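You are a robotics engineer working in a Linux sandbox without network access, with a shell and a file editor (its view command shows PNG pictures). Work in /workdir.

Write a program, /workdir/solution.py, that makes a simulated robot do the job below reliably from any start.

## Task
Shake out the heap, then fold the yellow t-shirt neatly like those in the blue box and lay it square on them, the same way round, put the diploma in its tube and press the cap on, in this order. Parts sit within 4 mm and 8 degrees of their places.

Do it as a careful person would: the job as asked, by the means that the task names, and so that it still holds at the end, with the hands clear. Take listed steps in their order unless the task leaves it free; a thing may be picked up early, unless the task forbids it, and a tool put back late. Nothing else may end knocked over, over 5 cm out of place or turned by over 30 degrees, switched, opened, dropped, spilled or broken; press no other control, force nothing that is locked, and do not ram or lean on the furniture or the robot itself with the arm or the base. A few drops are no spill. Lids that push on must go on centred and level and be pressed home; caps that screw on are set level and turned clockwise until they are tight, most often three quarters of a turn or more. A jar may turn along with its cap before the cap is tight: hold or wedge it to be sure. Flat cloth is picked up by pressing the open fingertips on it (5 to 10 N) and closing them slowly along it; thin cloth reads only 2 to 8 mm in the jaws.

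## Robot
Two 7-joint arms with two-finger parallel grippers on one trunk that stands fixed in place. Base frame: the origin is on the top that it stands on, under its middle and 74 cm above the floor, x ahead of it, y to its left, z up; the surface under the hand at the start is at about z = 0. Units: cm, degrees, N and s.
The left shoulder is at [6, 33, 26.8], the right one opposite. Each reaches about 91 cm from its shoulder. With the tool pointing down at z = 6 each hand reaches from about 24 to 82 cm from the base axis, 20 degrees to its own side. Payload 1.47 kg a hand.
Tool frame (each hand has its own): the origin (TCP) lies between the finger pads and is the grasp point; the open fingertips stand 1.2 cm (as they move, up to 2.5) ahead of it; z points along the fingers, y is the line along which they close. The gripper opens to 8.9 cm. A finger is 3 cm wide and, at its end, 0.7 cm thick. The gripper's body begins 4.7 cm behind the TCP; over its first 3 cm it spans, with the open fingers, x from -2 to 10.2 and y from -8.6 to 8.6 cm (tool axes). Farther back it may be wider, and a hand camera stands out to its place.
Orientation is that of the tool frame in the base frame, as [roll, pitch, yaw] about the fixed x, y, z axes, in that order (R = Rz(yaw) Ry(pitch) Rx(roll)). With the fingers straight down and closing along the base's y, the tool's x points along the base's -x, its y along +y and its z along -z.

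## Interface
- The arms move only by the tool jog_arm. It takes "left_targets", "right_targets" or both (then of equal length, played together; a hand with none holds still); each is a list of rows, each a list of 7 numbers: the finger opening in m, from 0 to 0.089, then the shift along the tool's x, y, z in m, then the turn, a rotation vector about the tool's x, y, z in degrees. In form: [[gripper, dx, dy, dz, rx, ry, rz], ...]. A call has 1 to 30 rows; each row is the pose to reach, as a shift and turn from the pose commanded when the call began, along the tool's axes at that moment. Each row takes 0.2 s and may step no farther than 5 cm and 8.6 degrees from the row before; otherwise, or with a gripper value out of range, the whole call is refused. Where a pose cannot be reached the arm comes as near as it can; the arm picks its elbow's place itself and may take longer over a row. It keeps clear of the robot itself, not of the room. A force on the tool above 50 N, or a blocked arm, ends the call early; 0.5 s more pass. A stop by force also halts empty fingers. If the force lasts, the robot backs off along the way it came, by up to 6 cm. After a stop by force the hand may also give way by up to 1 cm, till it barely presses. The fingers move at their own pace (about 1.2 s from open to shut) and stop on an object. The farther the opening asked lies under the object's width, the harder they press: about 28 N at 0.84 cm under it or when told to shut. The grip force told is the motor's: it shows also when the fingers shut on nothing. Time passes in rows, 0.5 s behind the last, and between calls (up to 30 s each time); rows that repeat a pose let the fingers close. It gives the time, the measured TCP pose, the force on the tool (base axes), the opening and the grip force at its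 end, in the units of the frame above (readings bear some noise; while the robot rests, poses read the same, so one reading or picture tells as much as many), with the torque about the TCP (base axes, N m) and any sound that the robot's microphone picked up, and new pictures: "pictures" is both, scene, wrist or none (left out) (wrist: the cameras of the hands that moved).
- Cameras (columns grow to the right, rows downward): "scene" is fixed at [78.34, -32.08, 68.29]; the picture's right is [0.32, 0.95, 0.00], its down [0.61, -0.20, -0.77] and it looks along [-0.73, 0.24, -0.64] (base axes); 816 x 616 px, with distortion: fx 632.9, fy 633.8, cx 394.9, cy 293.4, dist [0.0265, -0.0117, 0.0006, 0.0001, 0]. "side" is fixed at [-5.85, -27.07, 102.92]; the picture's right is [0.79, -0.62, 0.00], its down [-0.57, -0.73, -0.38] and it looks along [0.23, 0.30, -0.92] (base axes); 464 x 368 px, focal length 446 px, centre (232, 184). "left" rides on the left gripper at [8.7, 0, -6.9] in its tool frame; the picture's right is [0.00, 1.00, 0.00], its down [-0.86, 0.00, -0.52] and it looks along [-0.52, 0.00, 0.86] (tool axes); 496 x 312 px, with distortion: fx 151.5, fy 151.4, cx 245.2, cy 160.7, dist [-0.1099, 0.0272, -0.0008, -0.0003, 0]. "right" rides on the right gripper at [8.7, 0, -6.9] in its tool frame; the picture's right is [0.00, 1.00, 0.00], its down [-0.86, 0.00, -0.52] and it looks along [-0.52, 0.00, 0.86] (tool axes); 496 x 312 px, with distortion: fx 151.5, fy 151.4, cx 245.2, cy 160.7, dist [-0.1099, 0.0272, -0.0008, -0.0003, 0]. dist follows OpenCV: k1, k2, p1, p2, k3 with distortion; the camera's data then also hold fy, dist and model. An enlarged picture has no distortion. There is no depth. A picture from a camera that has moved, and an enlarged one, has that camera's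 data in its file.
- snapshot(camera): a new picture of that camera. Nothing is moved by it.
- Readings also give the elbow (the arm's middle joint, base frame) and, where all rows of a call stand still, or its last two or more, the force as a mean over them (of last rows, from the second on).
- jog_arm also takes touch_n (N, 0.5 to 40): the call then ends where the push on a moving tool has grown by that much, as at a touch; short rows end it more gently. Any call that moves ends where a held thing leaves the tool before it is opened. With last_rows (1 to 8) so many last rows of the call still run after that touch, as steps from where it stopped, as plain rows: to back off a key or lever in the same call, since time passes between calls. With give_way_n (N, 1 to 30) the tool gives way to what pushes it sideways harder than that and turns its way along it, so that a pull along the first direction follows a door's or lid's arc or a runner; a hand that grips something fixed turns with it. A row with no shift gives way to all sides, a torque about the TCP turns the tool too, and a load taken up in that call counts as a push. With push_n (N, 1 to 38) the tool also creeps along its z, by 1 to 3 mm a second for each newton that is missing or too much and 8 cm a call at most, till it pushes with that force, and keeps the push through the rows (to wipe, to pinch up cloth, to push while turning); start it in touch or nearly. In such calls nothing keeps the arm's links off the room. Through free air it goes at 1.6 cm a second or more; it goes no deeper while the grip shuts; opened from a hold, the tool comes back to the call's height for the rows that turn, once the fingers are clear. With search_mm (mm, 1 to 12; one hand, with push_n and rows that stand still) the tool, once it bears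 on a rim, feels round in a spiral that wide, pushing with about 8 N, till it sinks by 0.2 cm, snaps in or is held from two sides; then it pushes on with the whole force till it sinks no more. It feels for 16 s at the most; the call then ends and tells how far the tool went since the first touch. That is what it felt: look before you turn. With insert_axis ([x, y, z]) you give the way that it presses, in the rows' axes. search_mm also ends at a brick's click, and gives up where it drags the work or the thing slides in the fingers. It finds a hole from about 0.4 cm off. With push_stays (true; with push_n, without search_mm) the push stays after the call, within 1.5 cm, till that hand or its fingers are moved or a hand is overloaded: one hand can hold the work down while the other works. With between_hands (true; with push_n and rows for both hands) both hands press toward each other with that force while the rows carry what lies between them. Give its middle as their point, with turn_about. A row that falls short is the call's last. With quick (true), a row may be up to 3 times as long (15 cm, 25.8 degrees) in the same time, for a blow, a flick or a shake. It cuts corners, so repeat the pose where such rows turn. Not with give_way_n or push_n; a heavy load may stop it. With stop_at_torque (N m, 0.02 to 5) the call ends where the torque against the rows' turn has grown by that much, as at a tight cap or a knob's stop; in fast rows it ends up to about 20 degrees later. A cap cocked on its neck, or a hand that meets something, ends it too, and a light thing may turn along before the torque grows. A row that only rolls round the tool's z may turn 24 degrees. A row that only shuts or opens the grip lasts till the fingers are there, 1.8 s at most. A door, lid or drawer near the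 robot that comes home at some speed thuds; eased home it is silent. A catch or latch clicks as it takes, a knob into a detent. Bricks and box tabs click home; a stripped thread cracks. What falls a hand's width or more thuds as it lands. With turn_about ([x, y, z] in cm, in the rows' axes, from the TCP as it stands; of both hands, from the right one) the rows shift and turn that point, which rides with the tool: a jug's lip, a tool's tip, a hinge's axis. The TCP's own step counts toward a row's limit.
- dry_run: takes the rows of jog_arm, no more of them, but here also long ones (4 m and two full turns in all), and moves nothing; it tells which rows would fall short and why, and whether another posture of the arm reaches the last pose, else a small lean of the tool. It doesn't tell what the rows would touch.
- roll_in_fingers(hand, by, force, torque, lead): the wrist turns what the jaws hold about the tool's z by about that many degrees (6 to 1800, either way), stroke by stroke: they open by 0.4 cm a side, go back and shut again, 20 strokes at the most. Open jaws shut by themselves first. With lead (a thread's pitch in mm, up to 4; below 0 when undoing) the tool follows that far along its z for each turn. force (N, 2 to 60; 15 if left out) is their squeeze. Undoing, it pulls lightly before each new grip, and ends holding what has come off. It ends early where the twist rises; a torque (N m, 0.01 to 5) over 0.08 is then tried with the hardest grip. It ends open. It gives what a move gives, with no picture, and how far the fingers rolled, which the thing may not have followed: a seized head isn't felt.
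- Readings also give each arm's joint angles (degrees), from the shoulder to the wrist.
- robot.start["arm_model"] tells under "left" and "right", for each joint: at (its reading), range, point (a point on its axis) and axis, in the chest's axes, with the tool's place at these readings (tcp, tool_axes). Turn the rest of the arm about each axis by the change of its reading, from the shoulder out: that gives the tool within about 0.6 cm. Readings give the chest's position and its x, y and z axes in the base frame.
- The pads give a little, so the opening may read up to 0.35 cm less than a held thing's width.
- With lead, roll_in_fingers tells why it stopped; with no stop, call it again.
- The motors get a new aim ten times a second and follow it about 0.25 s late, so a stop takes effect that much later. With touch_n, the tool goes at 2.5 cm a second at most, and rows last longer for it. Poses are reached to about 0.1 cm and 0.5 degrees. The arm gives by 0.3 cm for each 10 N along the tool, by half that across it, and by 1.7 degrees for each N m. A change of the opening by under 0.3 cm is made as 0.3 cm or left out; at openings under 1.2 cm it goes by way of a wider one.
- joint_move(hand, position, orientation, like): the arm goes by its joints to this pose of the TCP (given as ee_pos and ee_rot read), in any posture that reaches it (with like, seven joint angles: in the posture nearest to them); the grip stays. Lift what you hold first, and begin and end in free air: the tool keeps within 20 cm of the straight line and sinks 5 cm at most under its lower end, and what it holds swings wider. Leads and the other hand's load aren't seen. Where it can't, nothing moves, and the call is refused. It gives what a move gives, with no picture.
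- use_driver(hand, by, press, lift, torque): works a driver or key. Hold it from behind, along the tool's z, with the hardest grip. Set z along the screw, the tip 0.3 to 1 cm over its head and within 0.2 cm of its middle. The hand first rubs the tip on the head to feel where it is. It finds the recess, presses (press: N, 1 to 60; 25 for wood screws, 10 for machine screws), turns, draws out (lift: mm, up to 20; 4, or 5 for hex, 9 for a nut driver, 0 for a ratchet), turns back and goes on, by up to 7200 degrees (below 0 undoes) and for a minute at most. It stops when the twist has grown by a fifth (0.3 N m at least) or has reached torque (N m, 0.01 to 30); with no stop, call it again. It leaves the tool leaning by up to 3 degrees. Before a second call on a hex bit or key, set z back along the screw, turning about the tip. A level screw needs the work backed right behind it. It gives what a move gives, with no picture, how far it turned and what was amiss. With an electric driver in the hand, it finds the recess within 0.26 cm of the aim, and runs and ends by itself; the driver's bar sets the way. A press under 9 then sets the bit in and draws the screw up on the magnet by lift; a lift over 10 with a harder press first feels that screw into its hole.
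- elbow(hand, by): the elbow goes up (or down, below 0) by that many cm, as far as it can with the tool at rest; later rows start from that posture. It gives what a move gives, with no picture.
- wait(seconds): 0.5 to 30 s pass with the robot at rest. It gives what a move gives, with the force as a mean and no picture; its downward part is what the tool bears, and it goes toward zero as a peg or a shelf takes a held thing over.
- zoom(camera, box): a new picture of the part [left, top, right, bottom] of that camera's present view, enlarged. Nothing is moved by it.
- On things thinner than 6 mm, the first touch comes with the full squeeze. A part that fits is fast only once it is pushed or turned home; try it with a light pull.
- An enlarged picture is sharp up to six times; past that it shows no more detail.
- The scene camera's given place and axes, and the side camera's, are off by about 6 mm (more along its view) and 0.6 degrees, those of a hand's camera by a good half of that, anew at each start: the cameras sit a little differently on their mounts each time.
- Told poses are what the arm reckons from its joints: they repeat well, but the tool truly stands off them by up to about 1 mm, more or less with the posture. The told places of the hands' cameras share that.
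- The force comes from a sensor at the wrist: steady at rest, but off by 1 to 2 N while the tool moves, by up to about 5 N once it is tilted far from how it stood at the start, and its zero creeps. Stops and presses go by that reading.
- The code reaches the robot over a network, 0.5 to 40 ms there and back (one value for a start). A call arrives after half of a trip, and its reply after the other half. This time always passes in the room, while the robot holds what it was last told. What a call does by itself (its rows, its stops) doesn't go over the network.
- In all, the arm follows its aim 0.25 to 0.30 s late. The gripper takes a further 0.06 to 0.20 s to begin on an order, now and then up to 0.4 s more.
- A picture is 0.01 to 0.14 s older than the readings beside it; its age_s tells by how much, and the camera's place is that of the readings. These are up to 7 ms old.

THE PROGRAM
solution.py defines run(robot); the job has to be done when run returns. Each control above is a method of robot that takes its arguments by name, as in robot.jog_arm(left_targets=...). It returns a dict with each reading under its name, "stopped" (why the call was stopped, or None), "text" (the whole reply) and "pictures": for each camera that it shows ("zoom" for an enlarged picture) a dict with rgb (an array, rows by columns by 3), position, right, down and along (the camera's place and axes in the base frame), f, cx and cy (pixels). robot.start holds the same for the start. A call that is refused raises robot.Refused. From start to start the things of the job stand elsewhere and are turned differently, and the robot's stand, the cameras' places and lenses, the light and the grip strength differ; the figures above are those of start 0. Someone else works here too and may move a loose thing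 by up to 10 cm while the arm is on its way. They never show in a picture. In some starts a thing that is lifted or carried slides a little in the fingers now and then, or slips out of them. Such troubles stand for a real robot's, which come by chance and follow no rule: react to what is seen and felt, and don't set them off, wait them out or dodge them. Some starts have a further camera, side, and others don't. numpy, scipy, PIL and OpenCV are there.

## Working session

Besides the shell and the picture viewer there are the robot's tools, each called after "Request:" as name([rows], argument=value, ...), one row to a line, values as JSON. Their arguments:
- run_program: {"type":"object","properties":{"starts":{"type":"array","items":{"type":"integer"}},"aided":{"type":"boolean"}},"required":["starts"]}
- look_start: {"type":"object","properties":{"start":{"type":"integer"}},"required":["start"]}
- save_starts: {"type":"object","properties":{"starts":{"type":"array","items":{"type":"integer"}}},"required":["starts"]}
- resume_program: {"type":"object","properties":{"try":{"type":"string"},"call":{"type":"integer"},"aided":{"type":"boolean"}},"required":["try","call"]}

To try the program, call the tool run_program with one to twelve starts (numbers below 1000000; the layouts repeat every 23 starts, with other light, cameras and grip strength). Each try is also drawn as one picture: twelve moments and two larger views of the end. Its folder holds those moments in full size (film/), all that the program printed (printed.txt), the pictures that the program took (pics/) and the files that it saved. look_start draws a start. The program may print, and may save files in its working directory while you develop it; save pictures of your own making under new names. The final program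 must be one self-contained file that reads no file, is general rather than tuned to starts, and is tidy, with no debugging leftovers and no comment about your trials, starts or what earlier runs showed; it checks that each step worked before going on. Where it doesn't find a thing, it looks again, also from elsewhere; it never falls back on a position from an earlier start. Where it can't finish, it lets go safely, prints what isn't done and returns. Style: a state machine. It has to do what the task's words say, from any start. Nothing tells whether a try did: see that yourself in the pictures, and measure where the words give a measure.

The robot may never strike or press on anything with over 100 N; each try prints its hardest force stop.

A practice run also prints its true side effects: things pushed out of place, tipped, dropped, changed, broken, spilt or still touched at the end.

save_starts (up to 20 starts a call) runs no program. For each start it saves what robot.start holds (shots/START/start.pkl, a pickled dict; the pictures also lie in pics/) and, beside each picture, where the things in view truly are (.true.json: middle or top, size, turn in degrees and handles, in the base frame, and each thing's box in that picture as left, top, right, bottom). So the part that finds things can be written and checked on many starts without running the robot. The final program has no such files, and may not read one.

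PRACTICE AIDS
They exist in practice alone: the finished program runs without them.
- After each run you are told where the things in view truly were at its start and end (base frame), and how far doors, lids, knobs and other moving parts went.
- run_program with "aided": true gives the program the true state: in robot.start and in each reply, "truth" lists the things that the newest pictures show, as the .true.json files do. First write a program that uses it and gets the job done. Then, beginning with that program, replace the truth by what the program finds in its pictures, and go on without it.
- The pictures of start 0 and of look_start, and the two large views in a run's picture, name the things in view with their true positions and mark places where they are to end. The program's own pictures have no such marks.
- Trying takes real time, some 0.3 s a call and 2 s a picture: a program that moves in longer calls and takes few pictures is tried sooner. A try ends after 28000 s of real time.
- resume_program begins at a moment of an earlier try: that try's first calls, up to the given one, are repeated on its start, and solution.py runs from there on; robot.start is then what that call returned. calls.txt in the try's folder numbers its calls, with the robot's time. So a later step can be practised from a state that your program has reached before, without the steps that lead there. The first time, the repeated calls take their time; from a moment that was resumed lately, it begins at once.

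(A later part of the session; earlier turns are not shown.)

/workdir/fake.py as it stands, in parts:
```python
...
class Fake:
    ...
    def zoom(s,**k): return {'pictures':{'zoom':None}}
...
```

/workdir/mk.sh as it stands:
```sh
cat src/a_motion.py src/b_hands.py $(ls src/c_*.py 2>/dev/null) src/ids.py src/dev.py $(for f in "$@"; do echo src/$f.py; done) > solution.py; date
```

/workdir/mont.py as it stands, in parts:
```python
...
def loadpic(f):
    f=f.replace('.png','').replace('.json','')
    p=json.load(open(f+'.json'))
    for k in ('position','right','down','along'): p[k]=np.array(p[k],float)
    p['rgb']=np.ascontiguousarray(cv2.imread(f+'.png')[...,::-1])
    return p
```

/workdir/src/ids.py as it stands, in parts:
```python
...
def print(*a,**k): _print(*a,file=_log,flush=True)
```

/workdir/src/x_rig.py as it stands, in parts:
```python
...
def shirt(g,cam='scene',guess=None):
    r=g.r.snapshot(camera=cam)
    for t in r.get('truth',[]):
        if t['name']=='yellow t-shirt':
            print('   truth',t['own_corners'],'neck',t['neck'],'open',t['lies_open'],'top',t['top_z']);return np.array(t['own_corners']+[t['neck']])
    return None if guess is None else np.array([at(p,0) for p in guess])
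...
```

```bash
cd /workdir && head -c 29000 src/d_job.py
```

```text
# ---------------------------------------------------------------- the job

# Places that belong to the robot: the camera's lookout between the arms and the left hand's rest.
LOOKOUT = np.array([24.0, -4.0, 51.0])
REST = np.array([44.0, 22.0, 28.0])
FEET = [((0, 0), 5.0), ((3.5, 0), 3.2), ((6, 33), 9.5), ((6, -33), 9.5)]
BOARD_TOP, PILE_TOP = 0.6, 4.6
# The shirt is pinched this far from its middle line to fold a side, and this far below its collar to halve it.
SIDE_FOLD, WAIST_FOLD = 8.4, 22.0


class Job:
    """The states of the job, each of which returns the next, and the skills that they share."""

    def __init__(self, robot):
        self.robot = robot
        self.hands = Hands(robot)
        self.undone = ["shirt", "diploma", "cap"]
        self.visits = collections.Counter()
        self.found = {}
        self.clutter = np.zeros((0, 4))
        self.white = self.board = self.site = self.pile = self.pile_size = None
        self.shirt = self.spine = self.hem_toward = None
        self.turned_over = False

    # ------------------------------------------------------------ looking

    def snapshot(self, camera):
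        return self.robot.snapshot(camera=camera)["pictures"][camera]

    def enlarge(self, middle, reach):
        picture = self.snapshot("right")
        size = np.array(picture["rgb"].shape[1::-1])
        pixels = project(picture, np.array([middle + reach * heading(a) for a in range(0, 360, 20)]))
        half = size * min(1.0, (np.ptp(pixels, axis=0) / size).max()) / 2
        centre = np.clip((pixels.min(0) + pixels.max(0)) / 2, half, size - half)
        box = np.r_[centre - half, centre + half].astype(int).tolist()
        return self.robot.zoom(camera="right", box=box)["pictures"]["zoom"]

    def look(self, camera, reach, sides, tilt=22, z=0.0):
        """An enlarged picture of what lies under the right hand's camera at a place."""
        def routes(side):
            R = lean(side + 180, tilt) @ upright(side)
            leg = {"right": Goal(camera - R @ CAMERA_IN_TOOL + FINGERTIP * R[:, 2], OPEN, (side,),
                                 tilt=-tilt * heading(side), give=0)}
            if norm(self.hands.tip("left") - REST) > 4:
                leg["left"] = Goal(REST, sides=(-90, -30, 30))
            return self.hands.routes_to(leg)

        self.hands.move(*self.hands.plan(route for side in sides for route in routes(side)))
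        return self.enlarge(at(camera, z), reach)

    def see_shirt(self):
        for shift, reach in [((0, 0), 27), ((0, 0), 36), ((10, -14), 36), ((6, 14), 36)]:
            camera = LOOKOUT + [*shift, 0]
            chart = Chart(self.look(camera, reach, (90, 60), 15), self.white, at(camera, 0.6), reach + 8)
            for mask in chart.cloth():
                if chart.grid[mask][:, 0].mean() > -5 and chart.seen[chart.morph(mask, cv2.MORPH_DILATE, 1)].all():
                    return Garment(chart, mask)
        raise Trouble("the shirt is not in sight")

    def see_pile(self, near, z):
        """The shirt on top in the blue box."""
        for shift in [(0, 0), (0, -8), (-6, 6), (-8, -6)]:
            camera = at(near[:2] + shift, 42)
            chart = Chart(self.look(camera, 23, (150, 180, 120), z=z), self.white, at(camera, z), 28, 6)
            for mask in chart.cloth():
                around, top = chart.morph(mask, cv2.MORPH_DILATE, 3) & ~mask, Garment(chart, mask)
                if chart.blue[around].mean() > 0.3 and chart.seen[around].all() and top.star is not None:
                    return top
        raise Trouble("the pile of shirts is not in sight")

    def find_round_things(self, near, things):
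        for shift in [(-7, 0), (-9, 9), (-5, -9), (3, 0)]:
            picture = self.look(at(near[:2] + shift, 44), 22, (20, 60, -20))
            for thing in things:
                top = find_round(Chart(picture, self.white, at(near, thing.top), 22, 8), thing)
                if top is not None:
                    self.found[thing] = top
                    things = [t for t in things if t is not thing]
            self.mind_things()
            if not things:
                return
        raise Trouble(f"the {things[0].name} is not in sight")

    def locate(self, thing):
        """The centre of a thing's top, from close views with the camera on opposite sides."""
        for _ in range(3):
            above, now = at(self.found[thing], max(thing.top + 5, 10)), self.hands.pose("right")[3]
            sides = sorted(range(-150, 180, 45), key=lambda side: abs(wrap(side - now)))
            way = self.hands.plan([*route, {"right": Goal(above + rise * UP, OPEN, (side + 180,), give=0)}]
                                  for rise in (0, 8) for side in sides
                                  for route in self.hands.routes_to({"right": Goal(above + rise * UP, OPEN, (side,), give=0)}, 2))
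            tops = []
            for legs in (way[:-1], way[-1:]):
                self.hands.move(*legs)
                chart = Chart(self.enlarge(self.found[thing], 4.5), self.white, self.found[thing], 5, 24)
                tops.append(find_round(chart, thing))
            print("   located", thing.name, *[t if t is None else np.round(t, 2).tolist() for t in tops])  # DEV
            if all(top is not None for top in tops) and norm(tops[0] - tops[1]) < 2:
                self.found[thing] = np.mean(tops, axis=0)
                return self.found[thing]
            self.find_round_things(self.found[thing], [thing])
        raise Trouble(f"the {thing.name} cannot be made out")

    def mind_things(self, *ignored):
        """Tells the planner what stands on the table."""
        balls = [(*top[:2], z, thing.width / 2 + (0.9 if z < 4 else 0.4))
                 for thing, top in self.found.items() if thing not in ignored for z in np.arange(top[2] - 1.3, 0, -2.5)]
        if self.pile:
            balls += [(*self.pile(across, up, -1), 4.0) for across in (-9, 0, 9) for up in (-11, -4, 4, 11)]
        self.hands.things = np.r_[self.clutter, np.reshape(balls, (-1, 4))]

    def choose_site(self, low_things):
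        """Where the shirt can lie flat, collar to the left, with room for the hands' cameras beside its waist."""
        tall = [(*p, r) for p, r in FEET] + [(*top[:2], thing.width / 2 + 1.2) for thing, top in self.found.items()]
        spots = np.array(tall + [(*p[:2], r) for p, r in low_things])
        middles = np.array([(x, y, 0.0) for x in np.arange(16, 34, 0.7) for y in range(-10, 11)])
        sites = []
        for angle in (90, 93, 96):
            across, up = Frame(np.zeros(3), angle).local(spots * [1, 1, 0] - middles[:, None])
            across = np.abs(across)
            body = np.maximum(across - HALF_WIDTH + 0.6, np.maximum(-up, up + 0.4 + 0.2 * across) - LENGTH / 2 + 1.2)
            sleeves = np.hypot(across - 16.5, up - 10) - 4
            cameras = np.hypot(across - 16, up + 3) - 3.5 + 99 * (np.arange(len(spots)) >= len(tall))
            crowd = np.exp((spots[:, 2] - np.min([body, sleeves, cameras], axis=0)) / 0.8).sum(1)
            sites.append((crowd.min(), Frame(middles[crowd.argmin()], angle)))
        return min(sites, key=lambda site: site[0])[1]

    def hanging(self):
        """The fixed camera's chart of the shirt held up, its cloth, and the side (1: away from the robot) shown."""
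        chart, cloth = hanging_chart(self.snapshot("scene"), *map(self.hands.tip, HANDS))
        return chart, cloth, 1 if chart.camera[2] > 0 else -1

    # ------------------------------------------------------------ handling cloth

    def on_board(self, point):
        return cv2.pointPolygonTest(self.board, point[:2].tolist(), False) >= 0

    def off_board(self, grip):
        """A grip's spot, drawn inward until the fingers clear the board."""
        corners = np.array([(a, b * (grip.opening / 2 + 1)) for a in (-1.8, 0, 1.8) for b in (-1, 1)])
        for depth in np.arange(0, 4, 0.25):
            spot = grip.spot - depth * self.site.across
            if not any(map(self.on_board, Frame(spot, grip.outward + grip.askew)(*corners.T))):
                return spot
        return grip.spot

    def check_hold(self):
        if min(map(self.hands.width, HANDS)) < 0.1:
            raise Trouble("the cloth is not in the fingers")

    def pinch(self, choices, legs_after):
        """Pinches the cloth at the first choice ({hand: Grip}) that the arms can go on from; gives that way on."""
        def routes(grips):
            above, down = {}, {}
            for hand, grip in grips.items():
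                spot, closing = self.off_board(grip), grip.outward + grip.askew
                above[hand] = Goal(spot + 10 * UP, grip.opening, (closing + 90, closing - 90), play=grip.play, tilt=grip.tilt)
                down[hand] = Goal(spot + 0.6 * UP, play=grip.play, tilt=grip.tilt, level=1.5)
            shut = {hand: replace(goal, opening=0, steady=True) for hand, goal in down.items()}
            return ([*route, down, shut, *legs_after(grips)] for route in self.hands.routes_to(above, 4))

        way = self.hands.plan(route for grips in choices for route in routes(grips))
        count = len(way) - len(legs_after(choices[0]))
        self.hands.move(*way[:count - 1])
        self.hands.play({h: [self.hands.pose(h) * np.r_[[1] * 6, share] for share in (1, 1, 1, 1, 0.8, 0.6, 0.4, 0, 0, 0)]
                         for h in choices[0]}, push_n=7)
        self.hands.trail.clear()
        self.check_hold()
        return way[count:]

    def hold_up(self, pairs, height, longest, later=()):
        """Lifts the shirt by one of some pairs of grips and draws it taut; gives half the span."""
        site = self.site

        def lift(grips):
            left, right = (grips[h].spot for h in HANDS)
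            middle, spin = (left + right) / 2, wrap(site.angle - azimuth(left - right))
            half = np.clip(norm(left - right) / 2 - 1, 10, 15)
            return [{h: Goal(at(grip.spot + 0.25 * (site(6, -2) - middle), 16), 0, play=40) for h, grip in grips.items()},
                    pair(0.3 * middle + 0.7 * site(6, -3, height), site.angle - spin / 2, half, spin=spin / 2, play=40),
                    pair(site(6, -3, height), site.angle, half, spin=spin / 2, play=40), *later]

        choices = [{h: replace(grip, askew=off) for h, grip in zip(HANDS, grips)} for grips in pairs for off in (0, 90)]
        self.hands.move(*self.pinch(choices, lift)[:3])
        self.hands.go({h: Goal(site(6, s * longest / 2 - 3, height), play=20, tilt=self.hands.pose(h)[4:6], give=12)
                       for h, s in zip(HANDS, (1, -1))}, pace=1, touch_n=2.0)
        self.check_hold()
        return norm(self.hands.tip("left") - self.hands.tip("right")) / 2

    def shake(self, strokes):
        slack = {h: self.hands.pose(h) - np.r_[s * self.site.up, 0, 0, 0, 0] for h, s in zip(HANDS, (1, -1))}
        self.hands.play({h: [pose + np.r_[lift * UP, 0, 0, 0, 0] for lift in (7, 7, 0, 0) * strokes]
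                         for h, pose in slack.items()}, quick=True)

    @staticmethod
    def slide_off(leg, outward, stroke, opening=2.5):
        """The legs that wipe the opened fingers off the cloth's edges after a last leg."""
        return [{h: replace(goal, tip=goal.tip + far * heading(outward[h]) + rise * UP, opening=opening, spin=0, drift=1)
                 for h, goal in leg.items()} for far, rise in ((stroke, 0.3), (stroke + 0.5, 4))]

    def lay(self, way, pace):
        """Follows a way that ends with the two legs of slide_off."""
        self.hands.move(*way[:-2], pace=pace)
        self.spy()  # DEV
        self.hands.grip(HANDS, way[-1]["right"].pose[6])
        self.hands.move(*way[-2:], pace=1.5)

    # ------------------------------------------------------------ handling the round things

    def hover(self, *places, **options):
        """Takes the right hand's fingertips through places without turning them; tells whether a touch ended it."""
        return self.hands.move(*({"right": Waypoint(np.r_[place, self.hands.pose("right")[3:]], 0)} for place in places), **options)

    def check_grip(self, thing):
        if abs(self.hands.width("right") - thing.width + 0.1) > 0.45:
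            raise Trouble(f"the {thing.name} is not in the fingers")

    def take(self, thing, spot, carried_to):
        """Grips a thing with the fingertips at a spot, lifts it straight up and carries it level to a place."""
        self.mind_things(thing)
        above = {"right": Goal(spot + 4 * UP, thing.width + 1.8, play=90, give=0)}
        legs = [{"right": Goal(place, opening, steady=True)} for place, opening in
                [(spot, None), (at(spot, carried_to[2]), thing.width - thing.squeeze), (carried_to, None)]]
        way = self.hands.plan([*route, *legs] for route in self.hands.routes_to(above, 4))
        self.hands.move(*way[:-3])
        if self.hands.move(way[-3], touch_n=4) and self.hands.tip("right")[2] > spot[2] + 0.5:
            raise Trouble(f"the fingers met something above the {thing.name}")
        self.hands.grip(["right"], thing.width - thing.squeeze, after=2)
        self.hands.trail.clear()
        self.check_grip(thing)
        self.hands.move(*way[-2:], pace=2.5)
        self.check_grip(thing)

    def press(self, force, **options):
        """Pushes the right hand along its fingers; tells whether a snap was heard."""
        self.hands.play({"right": [self.hands.pose("right")] * 10}, push_n=force, **options)
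        return "snap" in str(self.hands.last.get("heard"))

    # ------------------------------------------------------------ states

    def survey(self):
        """Finds what stands on the table and chooses where to fold."""
        self.hands.limber_up(REST)
        picture = self.look(LOOKOUT + (self.visits["survey"] - 1) * np.array([3, -4, 0]), 32, (90,), 15)
        self.white = table_colour(picture)
        chart = Chart(picture, self.white, at(LOOKOUT, BOARD_TOP), 42, 4)
        boards = chart.blobs(chart.morph(chart.brown & chart.near(LOOKOUT, 33), cv2.MORPH_OPEN, 1.6), 40)
        if not boards:
            raise Trouble("the board is not in sight")
        rim = chart.outline(boards[0])
        self.board = cv2.convexHull(rim[:, :2].astype(np.float32))
        towel = chart.morph(chart.morph(chart.green, cv2.MORPH_OPEN, 0.8), cv2.MORPH_CLOSE, 12)
        towel = chart.grid[::6, ::6][towel[::6, ::6]]
        self.clutter = np.array([(*p[:2], -1, 4.0) for p in towel[::4]]).reshape(-1, 4)
        self.find_round_things(chart.grid[boards[0]].mean(0), [TUBE, DIPLOMA, CAP])
        self.site = self.choose_site([(p, 0.5) for p in towel] + [(p, -4) for p in rim[::8]])
        print("   site", *np.round([*self.site.origin[:2], self.site.angle], 1))  # DEV
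        return self.assess

    def assess(self):
        """Looks at the shirt and picks the step that it is ready for."""
        shirt = self.shirt = self.see_shirt()
        self.spine, length = shirt.spine(self.site.angle)
        self.show()  # DEV
        if self.spine and not self.turned_over:
            sides = np.array([shirt.sides(self.spine, -drop) for drop in (7, 14, 21, 28, length - 5)])
            flat, folded = (sides[2:] > HALF_WIDTH - 2.5).all(0), (np.abs(sides - SIDE_FOLD - 0.6) < 2.6).all(0)
            if folded.all():
                return self.measure_pile
            if flat[1] and (flat[0] or folded[0]):
                return self.fold_far_side if flat[0] else self.fold_near_side
        directions = range(0, 360, 15) if self.hem_toward is None else [self.hem_toward]
        hem, _, misfit = min(map(shirt.end, directions), key=lambda end: end[2])
        print("   hem", round(hem.angle), round(misfit, 2))  # DEV
        self.hem_toward = hem.angle
        return self.spread if misfit < 1.5 and self.visits["shake_out"] else self.shake_out

    def shake_out(self):
        """Lifts the shirt by two far ends, shakes it and lays it down so that its lower half trails print up."""
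        site = self.site
        pairs = [sorted(grips, key=lambda grip: -grip.spot @ site.up) for grips in self.shirt.far_grips()[:4]]
        half = self.hold_up(pairs, 38, 48)
        chart, cloth, shown = self.hanging()
        front = -shown if lettering_width(chart, cloth) > 10.4 else shown
        print("   front", front, shown, lettering_width(chart, cloth))  # DEV
        way = self.hands.plan([[pair(site(0.5 + front * across, -2, z), site.angle, half - slack, play=40) for across, z, slack in
                                [(5.5, 38, 0.3), (6.5, 29, 1), (5.5, 24, 1), (-0.5, 20, 1.5), (-8.5, 9, 4)]]])
        self.hands.move(way[0], pace=2.5)
        self.shake(2)
        self.hands.move(*way[1:], pace=3)
        self.hands.grip(HANDS, 4.0)
        self.hem_toward = site.angle - 90 * front
        return self.assess

    def spread(self):
        """Lifts the shirt by the corners of its hem and lays it flat, print up."""
        site = self.site

        def legs(half, spin):
            path = [(0, 43, 0), (8, 43, 0), (20, 41, 10), (19, 36, 15), (13, 33, 20), (-1, 20.5, 15), (-14, 5, 0), (-18, 1, 0)]
            lay = [pair(site(0, up, z), site.angle + spin * min(i + 1, 3) / 3, half, spin=spin / 3 * (i < 3),
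                        play=40, tilt=-tilt * site.up, drift=3 if i < 2 else 1) for i, (up, z, tilt) in enumerate(path)]
            return lay + self.slide_off(lay[-1], dict.fromkeys(HANDS, site.angle + 180), 1.5)

        grips = sorted(self.shirt.end_grips(self.hem_toward), key=lambda grip: -grip.spot @ heading(site.angle - 30))
        upper = -1 if heading(azimuth(grips[0].spot - grips[1].spot) - 90) @ heading(self.hem_toward) > 0 else 1
        half = self.hold_up([grips], 43, 36, legs(13.5, 90 * upper))
        self.shake(1)
        chart, cloth, shown = self.hanging()
        chest = chart.near(np.array([0, STAR_DROP - LENGTH]), 8)
        if chart.area(chart.red & chest & cloth) > 3:
            front = shown
        else:
            front = -shown if chart.yellow[chest].mean() > 0.97 else upper
        print("   spin", 90 * front, upper, shown, round(chart.yellow[chest].mean(), 2))  # DEV
        self.lay(self.hands.plan(legs(half - slack, 90 * front) for slack in (0.4, 1.0)), 2.8)
        self.hem_toward, self.turned_over = site.angle + 180, front != upper
        return self.assess

    def fold_far_side(self):
        return self.fold_side(1, 1.3)

    def fold_near_side(self):
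        return self.fold_side(-1, 0.8)

    def fold_side(self, side, drag):
        """Lifts the shirt along a fold line until that side hangs, and lays it back with the side tucked under."""
        spine, line, outward = self.spine, side * SIDE_FOLD, self.spine.angle - side * 90
        ups = dict(zip(HANDS, (-4.7, 2.5 - self.shirt.reach(spine.turned(180), -line))))
        grips = {h: Grip(spine(line, up), spine.angle - 90, play=8) for h, up in ups.items()}
        path = [(3, 7, 0), (14 + side, 14.5, 0), (14 + side, 12, 0), (8, 6.3, 10), (3, 3, 20), (-drag, 1.3, 20)]
        legs = [{h: Goal(spine(line - side * back, up + 0.015 * (up + LENGTH / 2), z), 0, play=15, give=30,
                         tilt=tilt * heading(outward), drift=0.7) for h, up in ups.items()} for back, z, tilt in path]
        legs += self.slide_off(legs[-1], dict.fromkeys(HANDS, outward), 1.5)
        way = self.pinch([grips], lambda _: legs)
        self.hands.move(*way[:2], pace=2.2)
        self.check_hold()
        self.lay(way[2:], 1.8)
        return self.assess

    def measure_pile(self):
        """Measures the top shirt in the box; its star lies nearer its fold than its collar."""
        top = self.see_pile(at(GATE, 0) - [28, 0, 0], PILE_TOP)
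        self.pile, self.pile_size = top.box(azimuth(top.cells.mean(0) - top.star))
        self.mind_things()
        print("   pile", *np.round([*self.pile.origin[:2], self.pile.angle, *self.pile_size, *self.pile.local(top.star)], 1))  # DEV
        return self.stack

    def stack(self):
        """Lifts the strip by its waist, which halves it, carries it to the box and lays it on the pile."""
        strip, (width, length) = self.shirt.box(self.spine.angle)
        pile, bite, drag = self.pile, V("bite"), V("drag")
        waist = Frame(strip(0, length / 2 - WAIST_FOLD), strip.angle)
        half, hang, end = width / 2 - 3.2, WAIST_FOLD - bite / 2, (bite - WAIST_FOLD) / 2 - 0.6
        grips = {h: Grip(waist(s * half, 0, 0.5), waist.angle, bite, tilt=s * tilt * waist.across, play=12)
                 for h, s, tilt in zip(HANDS, (1, -1), (V("lean"), 5))}
        first, last = waist.angle - 90, pile.angle - 90
        path = [(waist(0, 1, 11), first, V("lean")), (waist(0, 2, hang + 5), first, 30),
                (GATE + [12, 4, -4], 0, 45), (GATE + [-6, -1, -4], 0, 60), (GATE + [-18, 0, -4], last / 2, 65)]
        path += [(pile(0, end + back, PILE_TOP + z), last, tilt - V("less")) for back, z, tilt in [
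            (hang + drag, hang + 3, 65), (hang + drag, hang, 62), (hang / 2 + 0.7 * drag, hang / 2 + 0.8, 58), (4, 4.8, 55), (0, 1.3, 52)]]
        legs, before = [], first
        for i, (middle, direction, outward) in enumerate(path):
            leg = pair(middle, direction, half, opening=0, spin=direction - before, play=25, give=20,
                       tilt=-15 * heading(direction), drift=4 * (0 < i < 5))
            leg["left"].tilt = outward * heading(azimuth(GATE + [8, -1, 0] - leg["left"].tip) if i > 3 else direction)
            leg["left"].poise = 8 if 1 < i < 6 else 0.8
            leg["left"].spin += V("roll") / 2 * (i > 7)
            leg["left"].tip = leg["left"].tip - 1.1 * UP * (0 < i < 8)
            legs.append(leg)
            before = direction
        for leg, tilt in zip(legs[-3:], (15, 30, 40)):
            leg["right"].tilt = leg["right"].tilt - tilt * pile.up
        legs += self.slide_off(legs[-1], {"left": pile.angle - V("off"), "right": pile.angle + 180}, 3.0, 3.0)
        self.look(LOOKOUT, 27, (90, 60), 15)
        way = self.pinch([grips], lambda _: legs)
        self.spy()  # DEV
        for part in (way[:2], way[2:6]):
            self.hands.move(*part, pace=2.5)
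            self.spy()  # DEV
            self.check_hold()
        self.lay(way[6:], 1.5)
        return self.check_stack

    def check_stack(self):
        """Compares the outline of the pile, with the shirt on it, with the one from before."""
        top = self.see_pile(self.pile.origin, PILE_TOP + 1.4)
        frame, size = top.box(self.pile.angle)
        overhang = np.abs(self.pile.local(top.edge)).max(1) - self.pile_size / 2
        print("   RESULT", np.round([*self.pile.local(frame.origin), wrap(frame.angle - self.pile.angle), *size, *overhang, frame.local(top.collar(frame.angle))[0], *frame.local(top.star)], 1).tolist())  # DEV
        self.spy()  # DEV
        if overhang.max() < 3.5 and abs(frame.angle - self.pile.angle) < 8 and frame.local(top.star)[1] < 0:
            self.undone.remove("shirt")
        return self.insert_diploma

    def insert_diploma(self):
        """Lifts the diploma by its top end and lowers it into the tube, feeling for the mouth."""
        tube, diploma = self.locate(TUBE), self.locate(DIPLOMA)
        below = DIPLOMA.top - BOARD_TOP - 2.4
        self.take(DIPLOMA, diploma - 2.4 * UP, tube + (below + 2.5) * UP)
        axes = self.hands.frame("right")[1]
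        for off in [(0, 0), (0.5, 0), (-0.5, 0), (0, 0.4), (0, -0.4), (1, 0), (-1, 0), (1.5, 0), (-1.5, 0)]:
            mouth = tube + axes[:, :2] @ off
            self.hover(mouth + (below + 1.5) * UP)
            if not self.hover(mouth + (below - 2.5) * UP, pace=1, touch_n=3):
                break
            self.hover(mouth + (below + 2.5) * UP)
        else:
            raise Trouble("the diploma does not go into the tube")
        self.hover(tube + 0.4 * UP, pace=1, touch_n=8)
        self.check_grip(DIPLOMA)
        self.hands.grip(["right"], 4.5)
        self.hover(self.hands.tip("right") + 5 * UP)
        self.found[DIPLOMA] = at(diploma, SOCKET_TOP)
        self.mind_things()
        self.undone.remove("diploma")
        return self.put_cap_on

    def put_cap_on(self):
        """Sets the cap on the tube's neck, feeling for it if it lands on the rim, and presses it home."""
        tube, cap = self.locate(TUBE), self.locate(CAP)
        self.take(CAP, at(cap, 0.4 + BOARD_TOP * self.on_board(cap)), tube + 3 * UP)
        self.hover(tube + 1.5 * UP)
        self.hover(tube - 2 * UP, pace=0.3, touch_n=3)
        on_rim = self.hands.tip("right")[2] > TUBE.top - 0.25
        snapped = self.press(26, **{"search_mm": 8} if on_rim else {})
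        print("   snapped", snapped, on_rim)  # DEV
        self.hands.grip(["right"], 6.5)
        self.hover(self.hands.tip("right") + 6 * UP)
        return self.check_cap

    def check_cap(self):
        """Sees that the cap is on the tube, presses on its top and feels how high it sits."""
        tube = self.found[TUBE]
        self.mind_things()
        self.hands.go({"right": Goal(tube + 6 * UP, OPEN, give=0)})
        top = find_round(Chart(self.enlarge(tube + 0.8 * UP, 4.5), self.white, tube + 0.8 * UP, 5, 24), CAP)
        print("   cap at", top)  # DEV
        if top is None:
            return self.put_cap_on
        self.hands.go({"right": Goal(tube + 2.5 * UP, 1.5, give=0)})
        self.hover(tube, pace=0.3, touch_n=4)
        print("   snapped", self.press(30))  # DEV
        self.hover(tube + 3 * UP)
        self.hover(tube, pace=0.3, touch_n=4)
        height = self.hands.tip("right")[2] - TUBE.top
        self.hover(tube + 12 * UP)
        if height > 1.2:
            raise Trouble("the cap is not home")
        self.undone.remove("cap")
        return None

    def let_go(self):
        """Puts back what is held, opens the fingers, lifts the hands clear and frees the arms' postures."""
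        for step in (self.hands.put_back, self.hands.open_up, lambda: self.look(LOOKOUT, 27, (90, 60), 15),
                     lambda: self.hands.limber_up(REST)):
            try:
                self.hands.rest()
                self.mind_things()
                step()
            except (Trouble, self.robot.Refused) as trouble:
                print("while letting go:", trouble)


# For each state: how often it may be entered, and the states that follow a trouble and the last allowed visit.
STATES = {
    "survey": (3, "survey", None),
    "assess": (24, "assess", "insert_diploma"),
    "shake_out": (7, "assess", "insert_diploma"),
    "spread": (7, "assess", "insert_diploma"),
    "fold_far_side": (5, "assess", "insert_diploma"),
    "fold_near_side": (5, "assess", "insert_diploma"),
    "measure_pile": (4, "assess", "insert_diploma"),
    "stack": (4, "assess", "insert_diploma"),
    "check_stack": (3, "check_stack", "insert_diploma"),
    "insert_diploma": (5, "insert_diploma", None),
    "put_cap_on": (6, "put_cap_on", None),
    "check_cap": (6, "check_cap", None),
}
UNDONE = {"shirt": "the t-shirt is not folded neatly on the pile", "diploma": "the diploma is not in its tube",
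          "cap": "the cap is not pressed on"}


def run(robot):
    job = Job(robot)
    name = "survey"
    while name:
        most, after_trouble, after_last = STATES[name]
        job.visits[name] += 1
        if job.visits[name] > most:
            name = after_last
            continue
        _keep(job, name)  # DEV
        try:
            following = getattr(job, name)()
            name = following and following.__name__
        except (Trouble, robot.Refused) as trouble:
            print(f"EXC {name}: {trouble}")
            job.let_go()
            name = after_trouble
    for part in job.undone:
        print("Not done:", UNDONE[part])
```

```bash
cd /workdir && cat fake.py; echo -----; cat fake2.py; echo -----; cat ft.sh; echo -----; cat res.py; echo -----; cat crop.py; echo ----; cat meas.py; echo ----; cat mont.py; echo ---; cat fr.py
```

```text
import sys,pickle,builtins,numpy as np
from scipy.spatial.transform import Rotation
import runpy
S=runpy.run_path('solution.py');G=S['run'].__globals__;G['print']=builtins.print
class Fake:
    class Refused(Exception):pass
    def __init__(s,k):
        s.start=pickle.load(open(f'/workdir/shots/{k}/start.pkl','rb'));s.t=0
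        s.a={h:G['Arm'](s.start,h) for h in G['HANDS']};s.q={h:np.radians([s.start[h+'_joint angles']]) for h in s.a};s.w={h:8.9 for h in s.a}
    def reply(s,extra=''):
        d={'stopped':None,'clock':s.t,'extra':extra,'text':''}
        for h in s.a:
            p,R=s.a[h].forward(s.q[h])[:2]
            d.update({h+'_ee_pos':p[0].tolist(),h+'_ee_rot':Rotation.from_matrix(R[0]).as_euler('xyz',degrees=True).tolist(),h+'_force':np.degrees(s.q[h][0]).round().astype(int).tolist(),h+'_width':s.w[h],h+'_grasp_force':0,h+'_joint angles':np.degrees(s.q[h][0]).tolist()})
        return d
    def jog_arm(s,left_targets=None,right_targets=None,**kw):
        T={h:t for h,t in(('left',left_targets),('right',right_targets)) if t}
        P={h:s.a[h].forward(s.q[h])[:2] for h in T};worst={}
        for i in range(len(next(iter(T.values())))):
            s.t+=.2
            for h in T:
                r=np.array(T[h][i]);p,R=P[h];s.w[h]=r[0]*100
                s.q[h],e=s.a[h].follow(s.q[h],p+R@r[1:4]*100,R@Rotation.from_rotvec(r[4:],degrees=True).as_matrix(),3)
                worst['miss'+h[0]]=min(worst.get('miss'+h[0],99),2.3-e[0])
            B={h:s.a[h].balls(s.q[h],s.w[h]) for h in s.a}
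            for h in T: worst[h]=min(worst.get(h,99),G['clearance'](B[h],G['THINGS']).min())
            worst['arms']=min(worst.get('arms',99),G['gaps'](B['left'],G['RADII'],B['right'],G['RADII'])[0])
        s.t+=.5
        return s.reply(' '.join(f'!!{k}={v:.1f}' for k,v in worst.items() if v<2))
    def joint_move(s,hand,position,orientation,like):
        s.q[hand]=np.radians([like]);s.t+=4;return s.reply()
    def elbow(s,hand,by):
        s.q[hand]=s.a[hand].elbow_up(s.q[hand])[0];s.t+=1.3;return s.reply('ELBOW')
    def snapshot(s,camera): return {'pictures':{camera:None}}
    def zoom(s,**k): return {'pictures':{'zoom':None}}
    def wait(s,seconds): return s.reply()
for k in sys.argv[1:]:
    builtins.print('---',k);G['run'](Fake(int(k)))
-----
# offline stand-in with drawn pictures; usage: fake2.py start [flip]
import sys,pickle,builtins,numpy as np,cv2,os,traceback
src=open('fake.py').read().split('for k in sys.argv')[0];exec(src)
os.makedirs('/tmp/f',exist_ok=True);os.chdir('/tmp/f');sys.path.insert(0,'/workdir')
from mont import loadpic
import glob
F=G['Frame'];H=G['HALF_OUTLINE'];FULL=np.r_[H,H[::-1]*[-1,1]]
J=G['Job']
def survey(s):
    s.hands.repose("left",np.r_[G['REST'],-30,0,0,8.9]);s.hands.repose("right",np.array([30,-20,32,30,0,0,8.9]))
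    return real_survey(s)
real_survey=J.survey
class F2(Fake):
    def __init__(s,k,d):
        Fake.__init__(s,k);s.Z=[loadpic(f) for f in sorted(glob.glob(f'/workdir/runs/010_start{d}/pics/*zoom.png'))];s.n=0
    def snapshot(s,camera): return {'pictures':{camera:None}}
    def reply(s,extra=''):
        d=Fake.reply(s,extra)
        for h in s.a: d[h+'_width']=max(.3,d[h+'_width'])
        return d
    def jog_arm(s,**kw):
        G['THINGS']=job[0].hands.things
        if kw.get('touch_n') and 'left_targets' in kw:
            for h in('left','right'): kw[h+'_targets']=kw[h+'_targets'][:max(1,len(kw[h+'_targets'])-5)]
        return Fake.jog_arm(s,**kw)
job=[0]
def enlarge(s,middle,reach):
    r=s.robot;names=[x.name for x in traceback.extract_stack()]
    if middle[0]<-6: return r.Z[1]
    if 'find_round_things' in names: return r.Z[2]
    if 'survey' in names: return r.Z[0]
    r.n+=1
    if r.n==1: return r.Z[0]
    S=F(s.site.origin+np.r_[rng.normal(0,.7,2),0],s.site.angle+rng.normal(0,2));rect=lambda a,b,c,d:np.array([(a,c),(b,c),(b,d),(a,d)],float)
    st=[n for n in names if n in('shake_out','inspect','fold_sides','stack')][-1];r.c=getattr(r,'c',{});r.c[st]=r.c.get(st,0)+1
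    if st=='shake_out': P=S(*rect(-8,7,3,33).T)
    if st=='inspect': P=S(*FULL.T)
    if st=='fold_sides': S.origin=S(.5,0);P=S(np.minimum(FULL[:,0],9),FULL[:,1]) if r.c[st]==1 else S(np.clip(FULL[:,0],-9,9),FULL[:,1])
    if st=='stack': P=S(np.clip(FULL[:,0],-9,9),np.maximum(FULL[:,1],17.6))
    p=dict(position=np.array([22,0,100.]),right=np.array([0,-1.,0]),down=np.array([-1.,0,0]),along=np.array([0,0,-1.]),f=600,cx=300,cy=300,rgb=np.full((600,600,3),s.white,np.uint8))
    cv2.fillPoly(p['rgb'],[G['project'](p,P).astype(np.int32)],(s.white*[1,.82,.35]).tolist())
    if st=='inspect' and (r.c[st]>1 or not relay): cv2.circle(p['rgb'],tuple(G['project'](p,S(0,28)).astype(int).tolist()),12,(s.white*[1,.3,.3]).tolist(),-1)
    return p
J.enlarge=enlarge;J.faces_away=lambda s,c:flip
def locate(s,thing,sides):
    for side in sides: s.hands.move(*s.hands.plan(s.hands.routes_to({'right':G['Goal'](G['at'](s.found[thing],max(thing.top+5,10)),8.9,(side,),give=0)})))
    return s.found[thing]
J.locate=locate
i0=J.__init__
def init(s,r): i0(s,r);job[0]=s
J.__init__=init
for a in sys.argv[1:]:
    k=int(a.rstrip('fr'));flip='f' in a;relay='r' in a;rng=np.random.default_rng(k)
    builtins.print('---',a);G['run'](F2(k,[0,1,2,3,6,8,10,11,13,14,17,21][k%12]))
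-----
sh mk.sh d_job dev2 >/dev/null
export OMP_NUM_THREADS=1 OPENBLAS_NUM_THREADS=1
python fake2.py 0 1f 2r 4f 5 6fr > /tmp/o1.txt & python fake2.py 7 9 12 13f 15 16 > /tmp/o2.txt; wait
cat /tmp/o1.txt /tmp/o2.txt > /tmp/o.txt
python - <<'F'
import re
for part in open('/tmp/o.txt').read().split('--- ')[1:]:
    L=part.split('\n');out=[]
    for l in L:
        m=re.search(r'<(\d+) ([-\d.]+)>',l);w=[x for x in re.findall(r'!!(\w+=[-\d.]+)',l) if float(x.split('=')[1])<1.0]
        if (m and (int(m[1]) or float(m[2])<1.7)) or w: out.append(f"{l.split('.')[0][1:]}:{l.split()[1]}{m[0] if m else ''}{','.join(w)}")
        if l.startswith('EXC'): out.append(l[:150])
    print(L[0],re.findall(r'\n\[(\S+)\]',part)[-1],'el',part.count('ELBOW'),*out)
F
-----
# res.py run starts... : per start the debug charts and the last view of the pile in the pile's frame
import sys,glob,os,re,json
from mont import *
from fr import fr
run=sys.argv[1];ims=[];lab=[]
def pilepic(d,first=False):
    L=open(d+'/log.txt').read();m=re.search(r'site (.*)',L)[1].split();o=np.array([float(m[3]),float(m[4]),0]);a=float(m[5])
    z=[f for f in sorted(glob.glob(d+'/pics/*_zoom.png')) if json.load(open(f[:-4]+'.json'))['position'][0]<-8]
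    return fr(loadpic(z[0 if first else -1]),o,a,-16,16,-16,16,10,6)
if __name__=='__main__':
  for k in sys.argv[2:]:
    d=f'runs/{run}_start{k}';fs=sorted(glob.glob(d+'/dbg*'))[-4:]
    for f in fs: ims.append(cv2.imread(f)[...,::-1]);lab.append(k)
    for _ in range(4-len(fs)): ims.append(np.zeros((9,9,3),np.uint8));lab.append('')
    ims.append(pilepic(d));lab.append(k)
  save('v/a.png',mont([cv2.resize(i,(340,340),interpolation=cv2.INTER_AREA) for i in ims],5,1,lab))
-----
# crop.py run cols 'start:index:x,y,z:halfsize' ...  (scene pictures around a point)
import sys,glob
from mont import *
run,cols=sys.argv[1],int(sys.argv[2]);ims=[];lab=[]
for a in sys.argv[3:]:
    ks,idx,P,h=a.split(':');P=np.array(eval(P),float)
    for k in ks.split(','):
      for i in idx.split(','):
        f=sorted(glob.glob(f'runs/{run}_start{k}/pics/*_scene.png'))[int(i)];p=loadpic(f);uv=project(p,P[None])[0];r=float(h)*p['f']/np.linalg.norm(P-p['position']);W=min(450,1800//cols)
        M=np.array([[W/2/r,0,W/2-uv[0]*W/2/r],[0,W/2/r,W/2-uv[1]*W/2/r]]);ims.append(cv2.convertScaleAbs(cv2.warpAffine(p['rgb'],M,(W,W),flags=cv2.INTER_CUBIC),alpha=1.3));lab.append(k+' '+f[-13:-10])
save('v/a.png',mont(ims,cols,1,lab))
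----
# meas.py run starts: edges in the site frame after lay / fold 1 / fold 2
import sys,glob,re,json
A=sys.argv[1:];sys.argv=sys.argv[:1]
exec(open('fake.py').read());globals().update({k:v for k,v in G.items() if k not in('print',)})
from mont import *
from fr import fr
ims=[];lab=[]
for k in A[1:]:
    d=f'runs/{A[0]}_start{k}';L=open(d+'/log.txt').read();m=list(map(float,re.search(r'site (.*)',L)[1].split()));site=Frame(np.array([m[0],m[1],0]),m[2]);v=eval(L.split('\n')[0].split(' ',2)[2])
    Z=sorted(glob.glob(d+'/pics/*_zoom.png'));white=table_colour(loadpic(Z[0]));Z=[f for f in Z if json.load(open(f[:-4]+'.json'))['position'][2]>49][-3:]
    out=[]
    for f in Z:
        p=loadpic(f);c=Chart(p,white,site(0,20,.6),32);mask=c.cloth()[0];a,u=site.local(c.grid[mask]);star=site.local(c.grid[c.red&mask].mean(0))
        out.append(f"*{star[0]:.1f},{star[1]:.1f} "+' '.join(f"{a[abs(u-y)<.3].min():.1f}:{a[abs(u-y)<.3].max():.1f}" for y in(7,17,33))+f" top{u.max():.1f}")
        ims.append(fr(p,site.origin,site.angle,-19,19,-3,43,7.8,.6));lab.append(k)
    T=[]
    for l in L[L.index('STATE fold_sides'):].split('STATE stack')[0].split('\n'):
        if re.search(r'\] (pinch|lay) ',l) and len(re.findall(r' w0\.',l))==2: T.append(l.split()[1][0]+','.join(f"{site.local(np.array(eval(x)))[0]:.1f}" for x in re.findall(r'[lr]:(\[[^]]*\])',l)))
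    print(k,*[f'{n}={v[n]}' for n in('line','excess','half') if n in v],*T);print('    ',' | '.join(out))
save('v/a.png',mont(ims[:24],6,1,lab[:24]))
----
import sys,pickle,numpy as np,cv2
def mont(ims,cols,scale=1.0,labels=None):
    ims=[cv2.resize(i,None,fx=scale,fy=scale,interpolation=cv2.INTER_AREA if scale<1 else cv2.INTER_CUBIC) for i in ims]
    h=max(i.shape[0] for i in ims);w=max(i.shape[1] for i in ims)
    rows=(len(ims)+cols-1)//cols
    o=np.zeros((rows*h,cols*w,3),np.uint8)
    for k,i in enumerate(ims):
        if i.ndim==2: i=np.dstack([i]*3)
        i=i.copy()
        if labels: 
            cv2.putText(i,str(labels[k]),(4,18),0,0.6,(0,0,0),3);cv2.putText(i,str(labels[k]),(4,18),0,0.6,(255,255,255),1)
        o[k//cols*h:k//cols*h+i.shape[0],k%cols*w:k%cols*w+i.shape[1]]=i
    return o
def save(n,o): cv2.imwrite(n,o[...,::-1] if o.ndim==3 else o)
def load(s): return pickle.load(open(f'/workdir/shots/{s}/start.pkl','rb'))
def project(p,P):
    P=np.asarray(P,float)-p['position']
    x=P@p['right'];y=P@p['down'];z=P@p['along']
    z=np.where(z<1e-3,1e-3,z)
    x=x/z;y=y/z
    if p.get('dist') is not None:
        k1,k2,p1,p2,k3=p['dist'];r=x*x+y*y
        g=1+k1*r+k2*r*r+k3*r**3
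        x,y=x*g+2*p1*x*y+p2*(r+2*x*x),y*g+p1*(r+2*y*y)+2*p2*x*y
    return np.stack([x*p['f']+p['cx'],y*p.get('fy',p['f'])+p['cy']],-1)
def ortho(p,x0=-55,x1=60,y0=-50,y1=55,s=8,z=0,grid=True):
    xs=np.arange(x1,x0,-1/s);ys=np.arange(y1,y0,-1/s)
    X,Y=np.meshgrid(xs,ys,indexing='ij')
    uv=project(p,np.stack([X,Y,X*0+z],-1)).astype(np.float32)
    o=cv2.remap(p['rgb'],uv[...,0],uv[...,1],cv2.INTER_CUBIC)
    if grid:
        for x in range(-100,100,10):
            for y in range(-100,100,10):
                c=(int((y1-y)*s),int((x1-x)*s))
                cv2.drawMarker(o,c,(255,0,255),cv2.MARKER_CROSS,7)
            cv2.putText(o,str(x),(2,int((x1-x)*s)+4),0,0.4,(255,0,255),1)
            cv2.putText(o,str(x),(int((y1-x)*s)-8,12),0,0.4,(255,0,255),1)
    return o
import json
def loadpic(f):
    f=f.replace('.png','').replace('.json','')
    p=json.load(open(f+'.json'))
    for k in ('position','right','down','along'): p[k]=np.array(p[k],float)
    p['rgb']=np.ascontiguousarray(cv2.imread(f+'.png')[...,::-1])
    return p
---
# ortho view in a frame: fr(pic, origin, angle, a0,a1,u0,u1,s,z)
from mont import *
def fr(p,o,ang,a0,a1,u0,u1,s=14,z=.5,step=5):
    up=np.array([np.cos(np.radians(ang)),np.sin(np.radians(ang)),0]);ac=np.array([up[1],-up[0],0])
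    U,A=np.meshgrid(np.arange(u1,u0,-1/s),np.arange(a0,a1,1/s),indexing='ij')
    P=np.r_[o[:2],z]+U[...,None]*up+A[...,None]*ac
    uv=project(p,P).astype(np.float32);im=cv2.remap(p['rgb'],uv[...,0],uv[...,1],cv2.INTER_CUBIC)
    for a in range(-50,50,step):
        for u in range(-50,50,step):
            cv2.drawMarker(im,(int((a-a0)*s),int((u1-u)*s)),(255,0,255),cv2.MARKER_CROSS,9 if a%10==0 and u%10==0 else 4)
    return im
```

```bash
cd /workdir && cat > fake2.py <<'E'
# offline stand-in that replays the pictures of a real run; usage: fake2.py run start...
import sys,pickle,builtins,numpy as np,cv2,os,traceback,glob,json
src=open('fake.py').read().split('for k in sys.argv')[0];exec(src)
os.makedirs('/tmp/f',exist_ok=True);os.chdir('/tmp/f');sys.path.insert(0,'/workdir')
from mont import loadpic
J=G['Job'];RUN=sys.argv[1]
class F2(Fake):
    def __init__(s,k,d):
        Fake.__init__(s,k);Z=[loadpic(f) for f in sorted(glob.glob(f'/workdir/runs/{RUN}_start{d}/pics/*zoom.png'))]
        s.shirt=[z for z in Z if z['position'][2]>49];s.pile=[z for z in Z if z['position'][0]<-8];s.round=[z for z in Z if z['position'][0]>0 and 42<z['position'][2]<46]
        s.scene=loadpic(sorted(glob.glob(f'/workdir/runs/{RUN}_start{d}/pics/*scene.png'))[1]);s.n=0;s.m=0
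    def snapshot(s,camera): return {'pictures':{camera:s.scene}}
    def reply(s,extra=''):
        d=Fake.reply(s,extra)
        for h in s.a:
            w=d[h+'_width'];d[h+'_width']=2.65 if abs(w-1.9)<.01 else 4.36 if abs(w-3.4)<.01 else max(.3,w)
        return d
    def jog_arm(s,**kw):
        G['THINGS']=job[0].hands.things
        if kw.get('touch_n') and 'left_targets' in kw:
            for h in('left','right'): kw[h+'_targets']=kw[h+'_targets'][:max(1,len(kw[h+'_targets'])-5)]
        return Fake.jog_arm(s,**kw)
job=[0]
def enlarge(s,middle,reach):
    r=s.robot;names=[x.name for x in traceback.extract_stack()]
    if 'see_pile' in names: return r.pile[-('check_stack' in names)]
    if 'find_round_things' in names or 'check_cap' in names: return r.round[0]
    if 'see_shirt' in names: r.n=min(r.n+1,len(r.shirt)-1)
    return r.shirt[r.n]
J.enlarge=enlarge
loc=J.locate
def locate(s,thing):
    f=G['find_round'];G['find_round']=lambda c,t:s.found[t]
    try: return loc(s,thing)
    finally: G['find_round']=f
J.locate=locate
cc=J.check_cap
def check_cap(s):
    f=G['find_round'];G['find_round']=lambda c,t:s.found[t]
    try: return cc(s)
    finally: G['find_round']=f
J.check_cap=check_cap
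i0=J.__init__
def init(s,r): i0(s,r);job[0]=s
J.__init__=init
for a in sys.argv[2:]:
    k=int(a);builtins.print('---',a);G['run'](F2(k,k))
E
sed -i 's/^python fake2.py .*/python fake2.py $1 $2 > \/tmp\/o1.txt \& python fake2.py $1 $3 > \/tmp\/o2.txt; wait/' ft.sh
ls runs | grep 015; sh mk.sh d_job dev2; OMP_NUM_THREADS=1 python fake2.py 015 12 2>&1 | cut -c1-170 | grep -v '^\[' | head -60
```

```text
015_start0
015_start1
015_start12
015_start13
015_start15
015_start16
015_start2
015_start4
015_start5
015_start6
015_start7
015_start9
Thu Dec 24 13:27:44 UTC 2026
--- 12
VAR 12 {'bite': 7, 'drag': 1, 'lean': 8, 'roll': 40, 'less': 0, 'off': 130}
STATE survey
   site 21.6 -2.0 93.0
STATE assess
   hem 29 2.46
STATE shake_out
EXC shake_out: a hand fell short of its goal
STATE assess
   hem 4 0.59
STATE spread
EXC spread: a hand fell short of its goal
STATE assess
   SHOW [0.1, 20.6, 93.1, 40.3, -0.8, -12.7] 22.2/19.6 18.0/18.4 15.7/16.3 16.1/16.1 16.1/16.2
STATE fold_far_side
STATE assess
   SHOW [2.5, 22.3, 93.9, 42.9, -1.0, -14.2] 8.6/19.1 8.7/21.5 8.6/16.4 8.5/16.0 8.5/15.9
STATE fold_near_side
STATE assess
   SHOW [1.1, 22.3, 93.5, 43.8, -0.6, -14.2] 9.0/10.9 9.4/10.2 9.3/10.0 9.2/9.7 9.2/9.2
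STATE measure_pile
   pile -25.9 -18.4 76.1 17.1 21.2 -0.3 -3.2
STATE stack
STATE check_stack
   RESULT [0.3, -0.6, -2.1, 19.0, 22.3, 2.5, 1.3, 1.9, 0.9, -2.8]
STATE insert_diploma
   located tube [41.22, -9.45, 16.3] [41.22, -9.45, 16.3]
   located diploma [41.09, -18.2, 15.4] [41.09, -18.2, 15.4]
STATE put_cap_on
   located tube [41.22, -9.45, 16.3] [41.22, -9.45, 16.3]
   located cap [41.09, -26.7, 2.5] [41.09, -26.7, 2.5]
   snapped False False
STATE check_cap
   cap at [ 41.09356657 -26.69775255   2.5       ]
   snapped False
```

```bash
cd /workdir && python - <<'E'
s=open('fake2.py').read()
s=s.replace("""[:max(1,len(kw[h+'_targets'])-5)]
""","""[:max(1,len(kw[h+'_targets'])-5)]
            return {**Fake.jog_arm(s,**kw),'stopped':'as was asked'}
""")
open('fake2.py','w').write(s)
E
time sh ft.sh 015 "0 2 4 5 6" "7 9 12 13 15 16" | cut -c1-400
```

```text
0 214.8|36 el 7 114:pinch<1 2.0> 200:put_cap_onright=-0.1 202:pressright=-0.1
2 207.6|54 el 6 192:put_cap_onright=-0.1 195:pressright=-0.1
4 243.2|78 el 3 93:pinch<2 1.4> 228:put_cap_onright=-0.1 230:pressright=-0.1
5 215.4|99 el 7 200:put_cap_onright=-0.1 203:pressright=-0.1
6 203.9|129 el 6 68:pinch<1 1.8> 189:put_cap_onright=-0.1 191:pressright=-0.1
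7 203.2|16 el 5 188:put_cap_onright=-0.1 190:pressright=-0.1
9 206.8|37 el 7 192:put_cap_onright=-0.1 194:pressright=-0.1
12 201.8|57 el 3 187:put_cap_onright=-0.1 189:pressright=-0.1
13 207.8|80 el 7 193:put_cap_onright=-0.1 195:pressright=-0.1
15 326.1|130 el 6 89:pinch<2 1.4> 311:put_cap_onright=-0.1 313:pressright=-0.1
16 216.1|153 el 8 201:put_cap_onright=-0.1 203:pressright=-0.1
real	2m33.223s
user	4m31.555s
sys	0m7.056s
```

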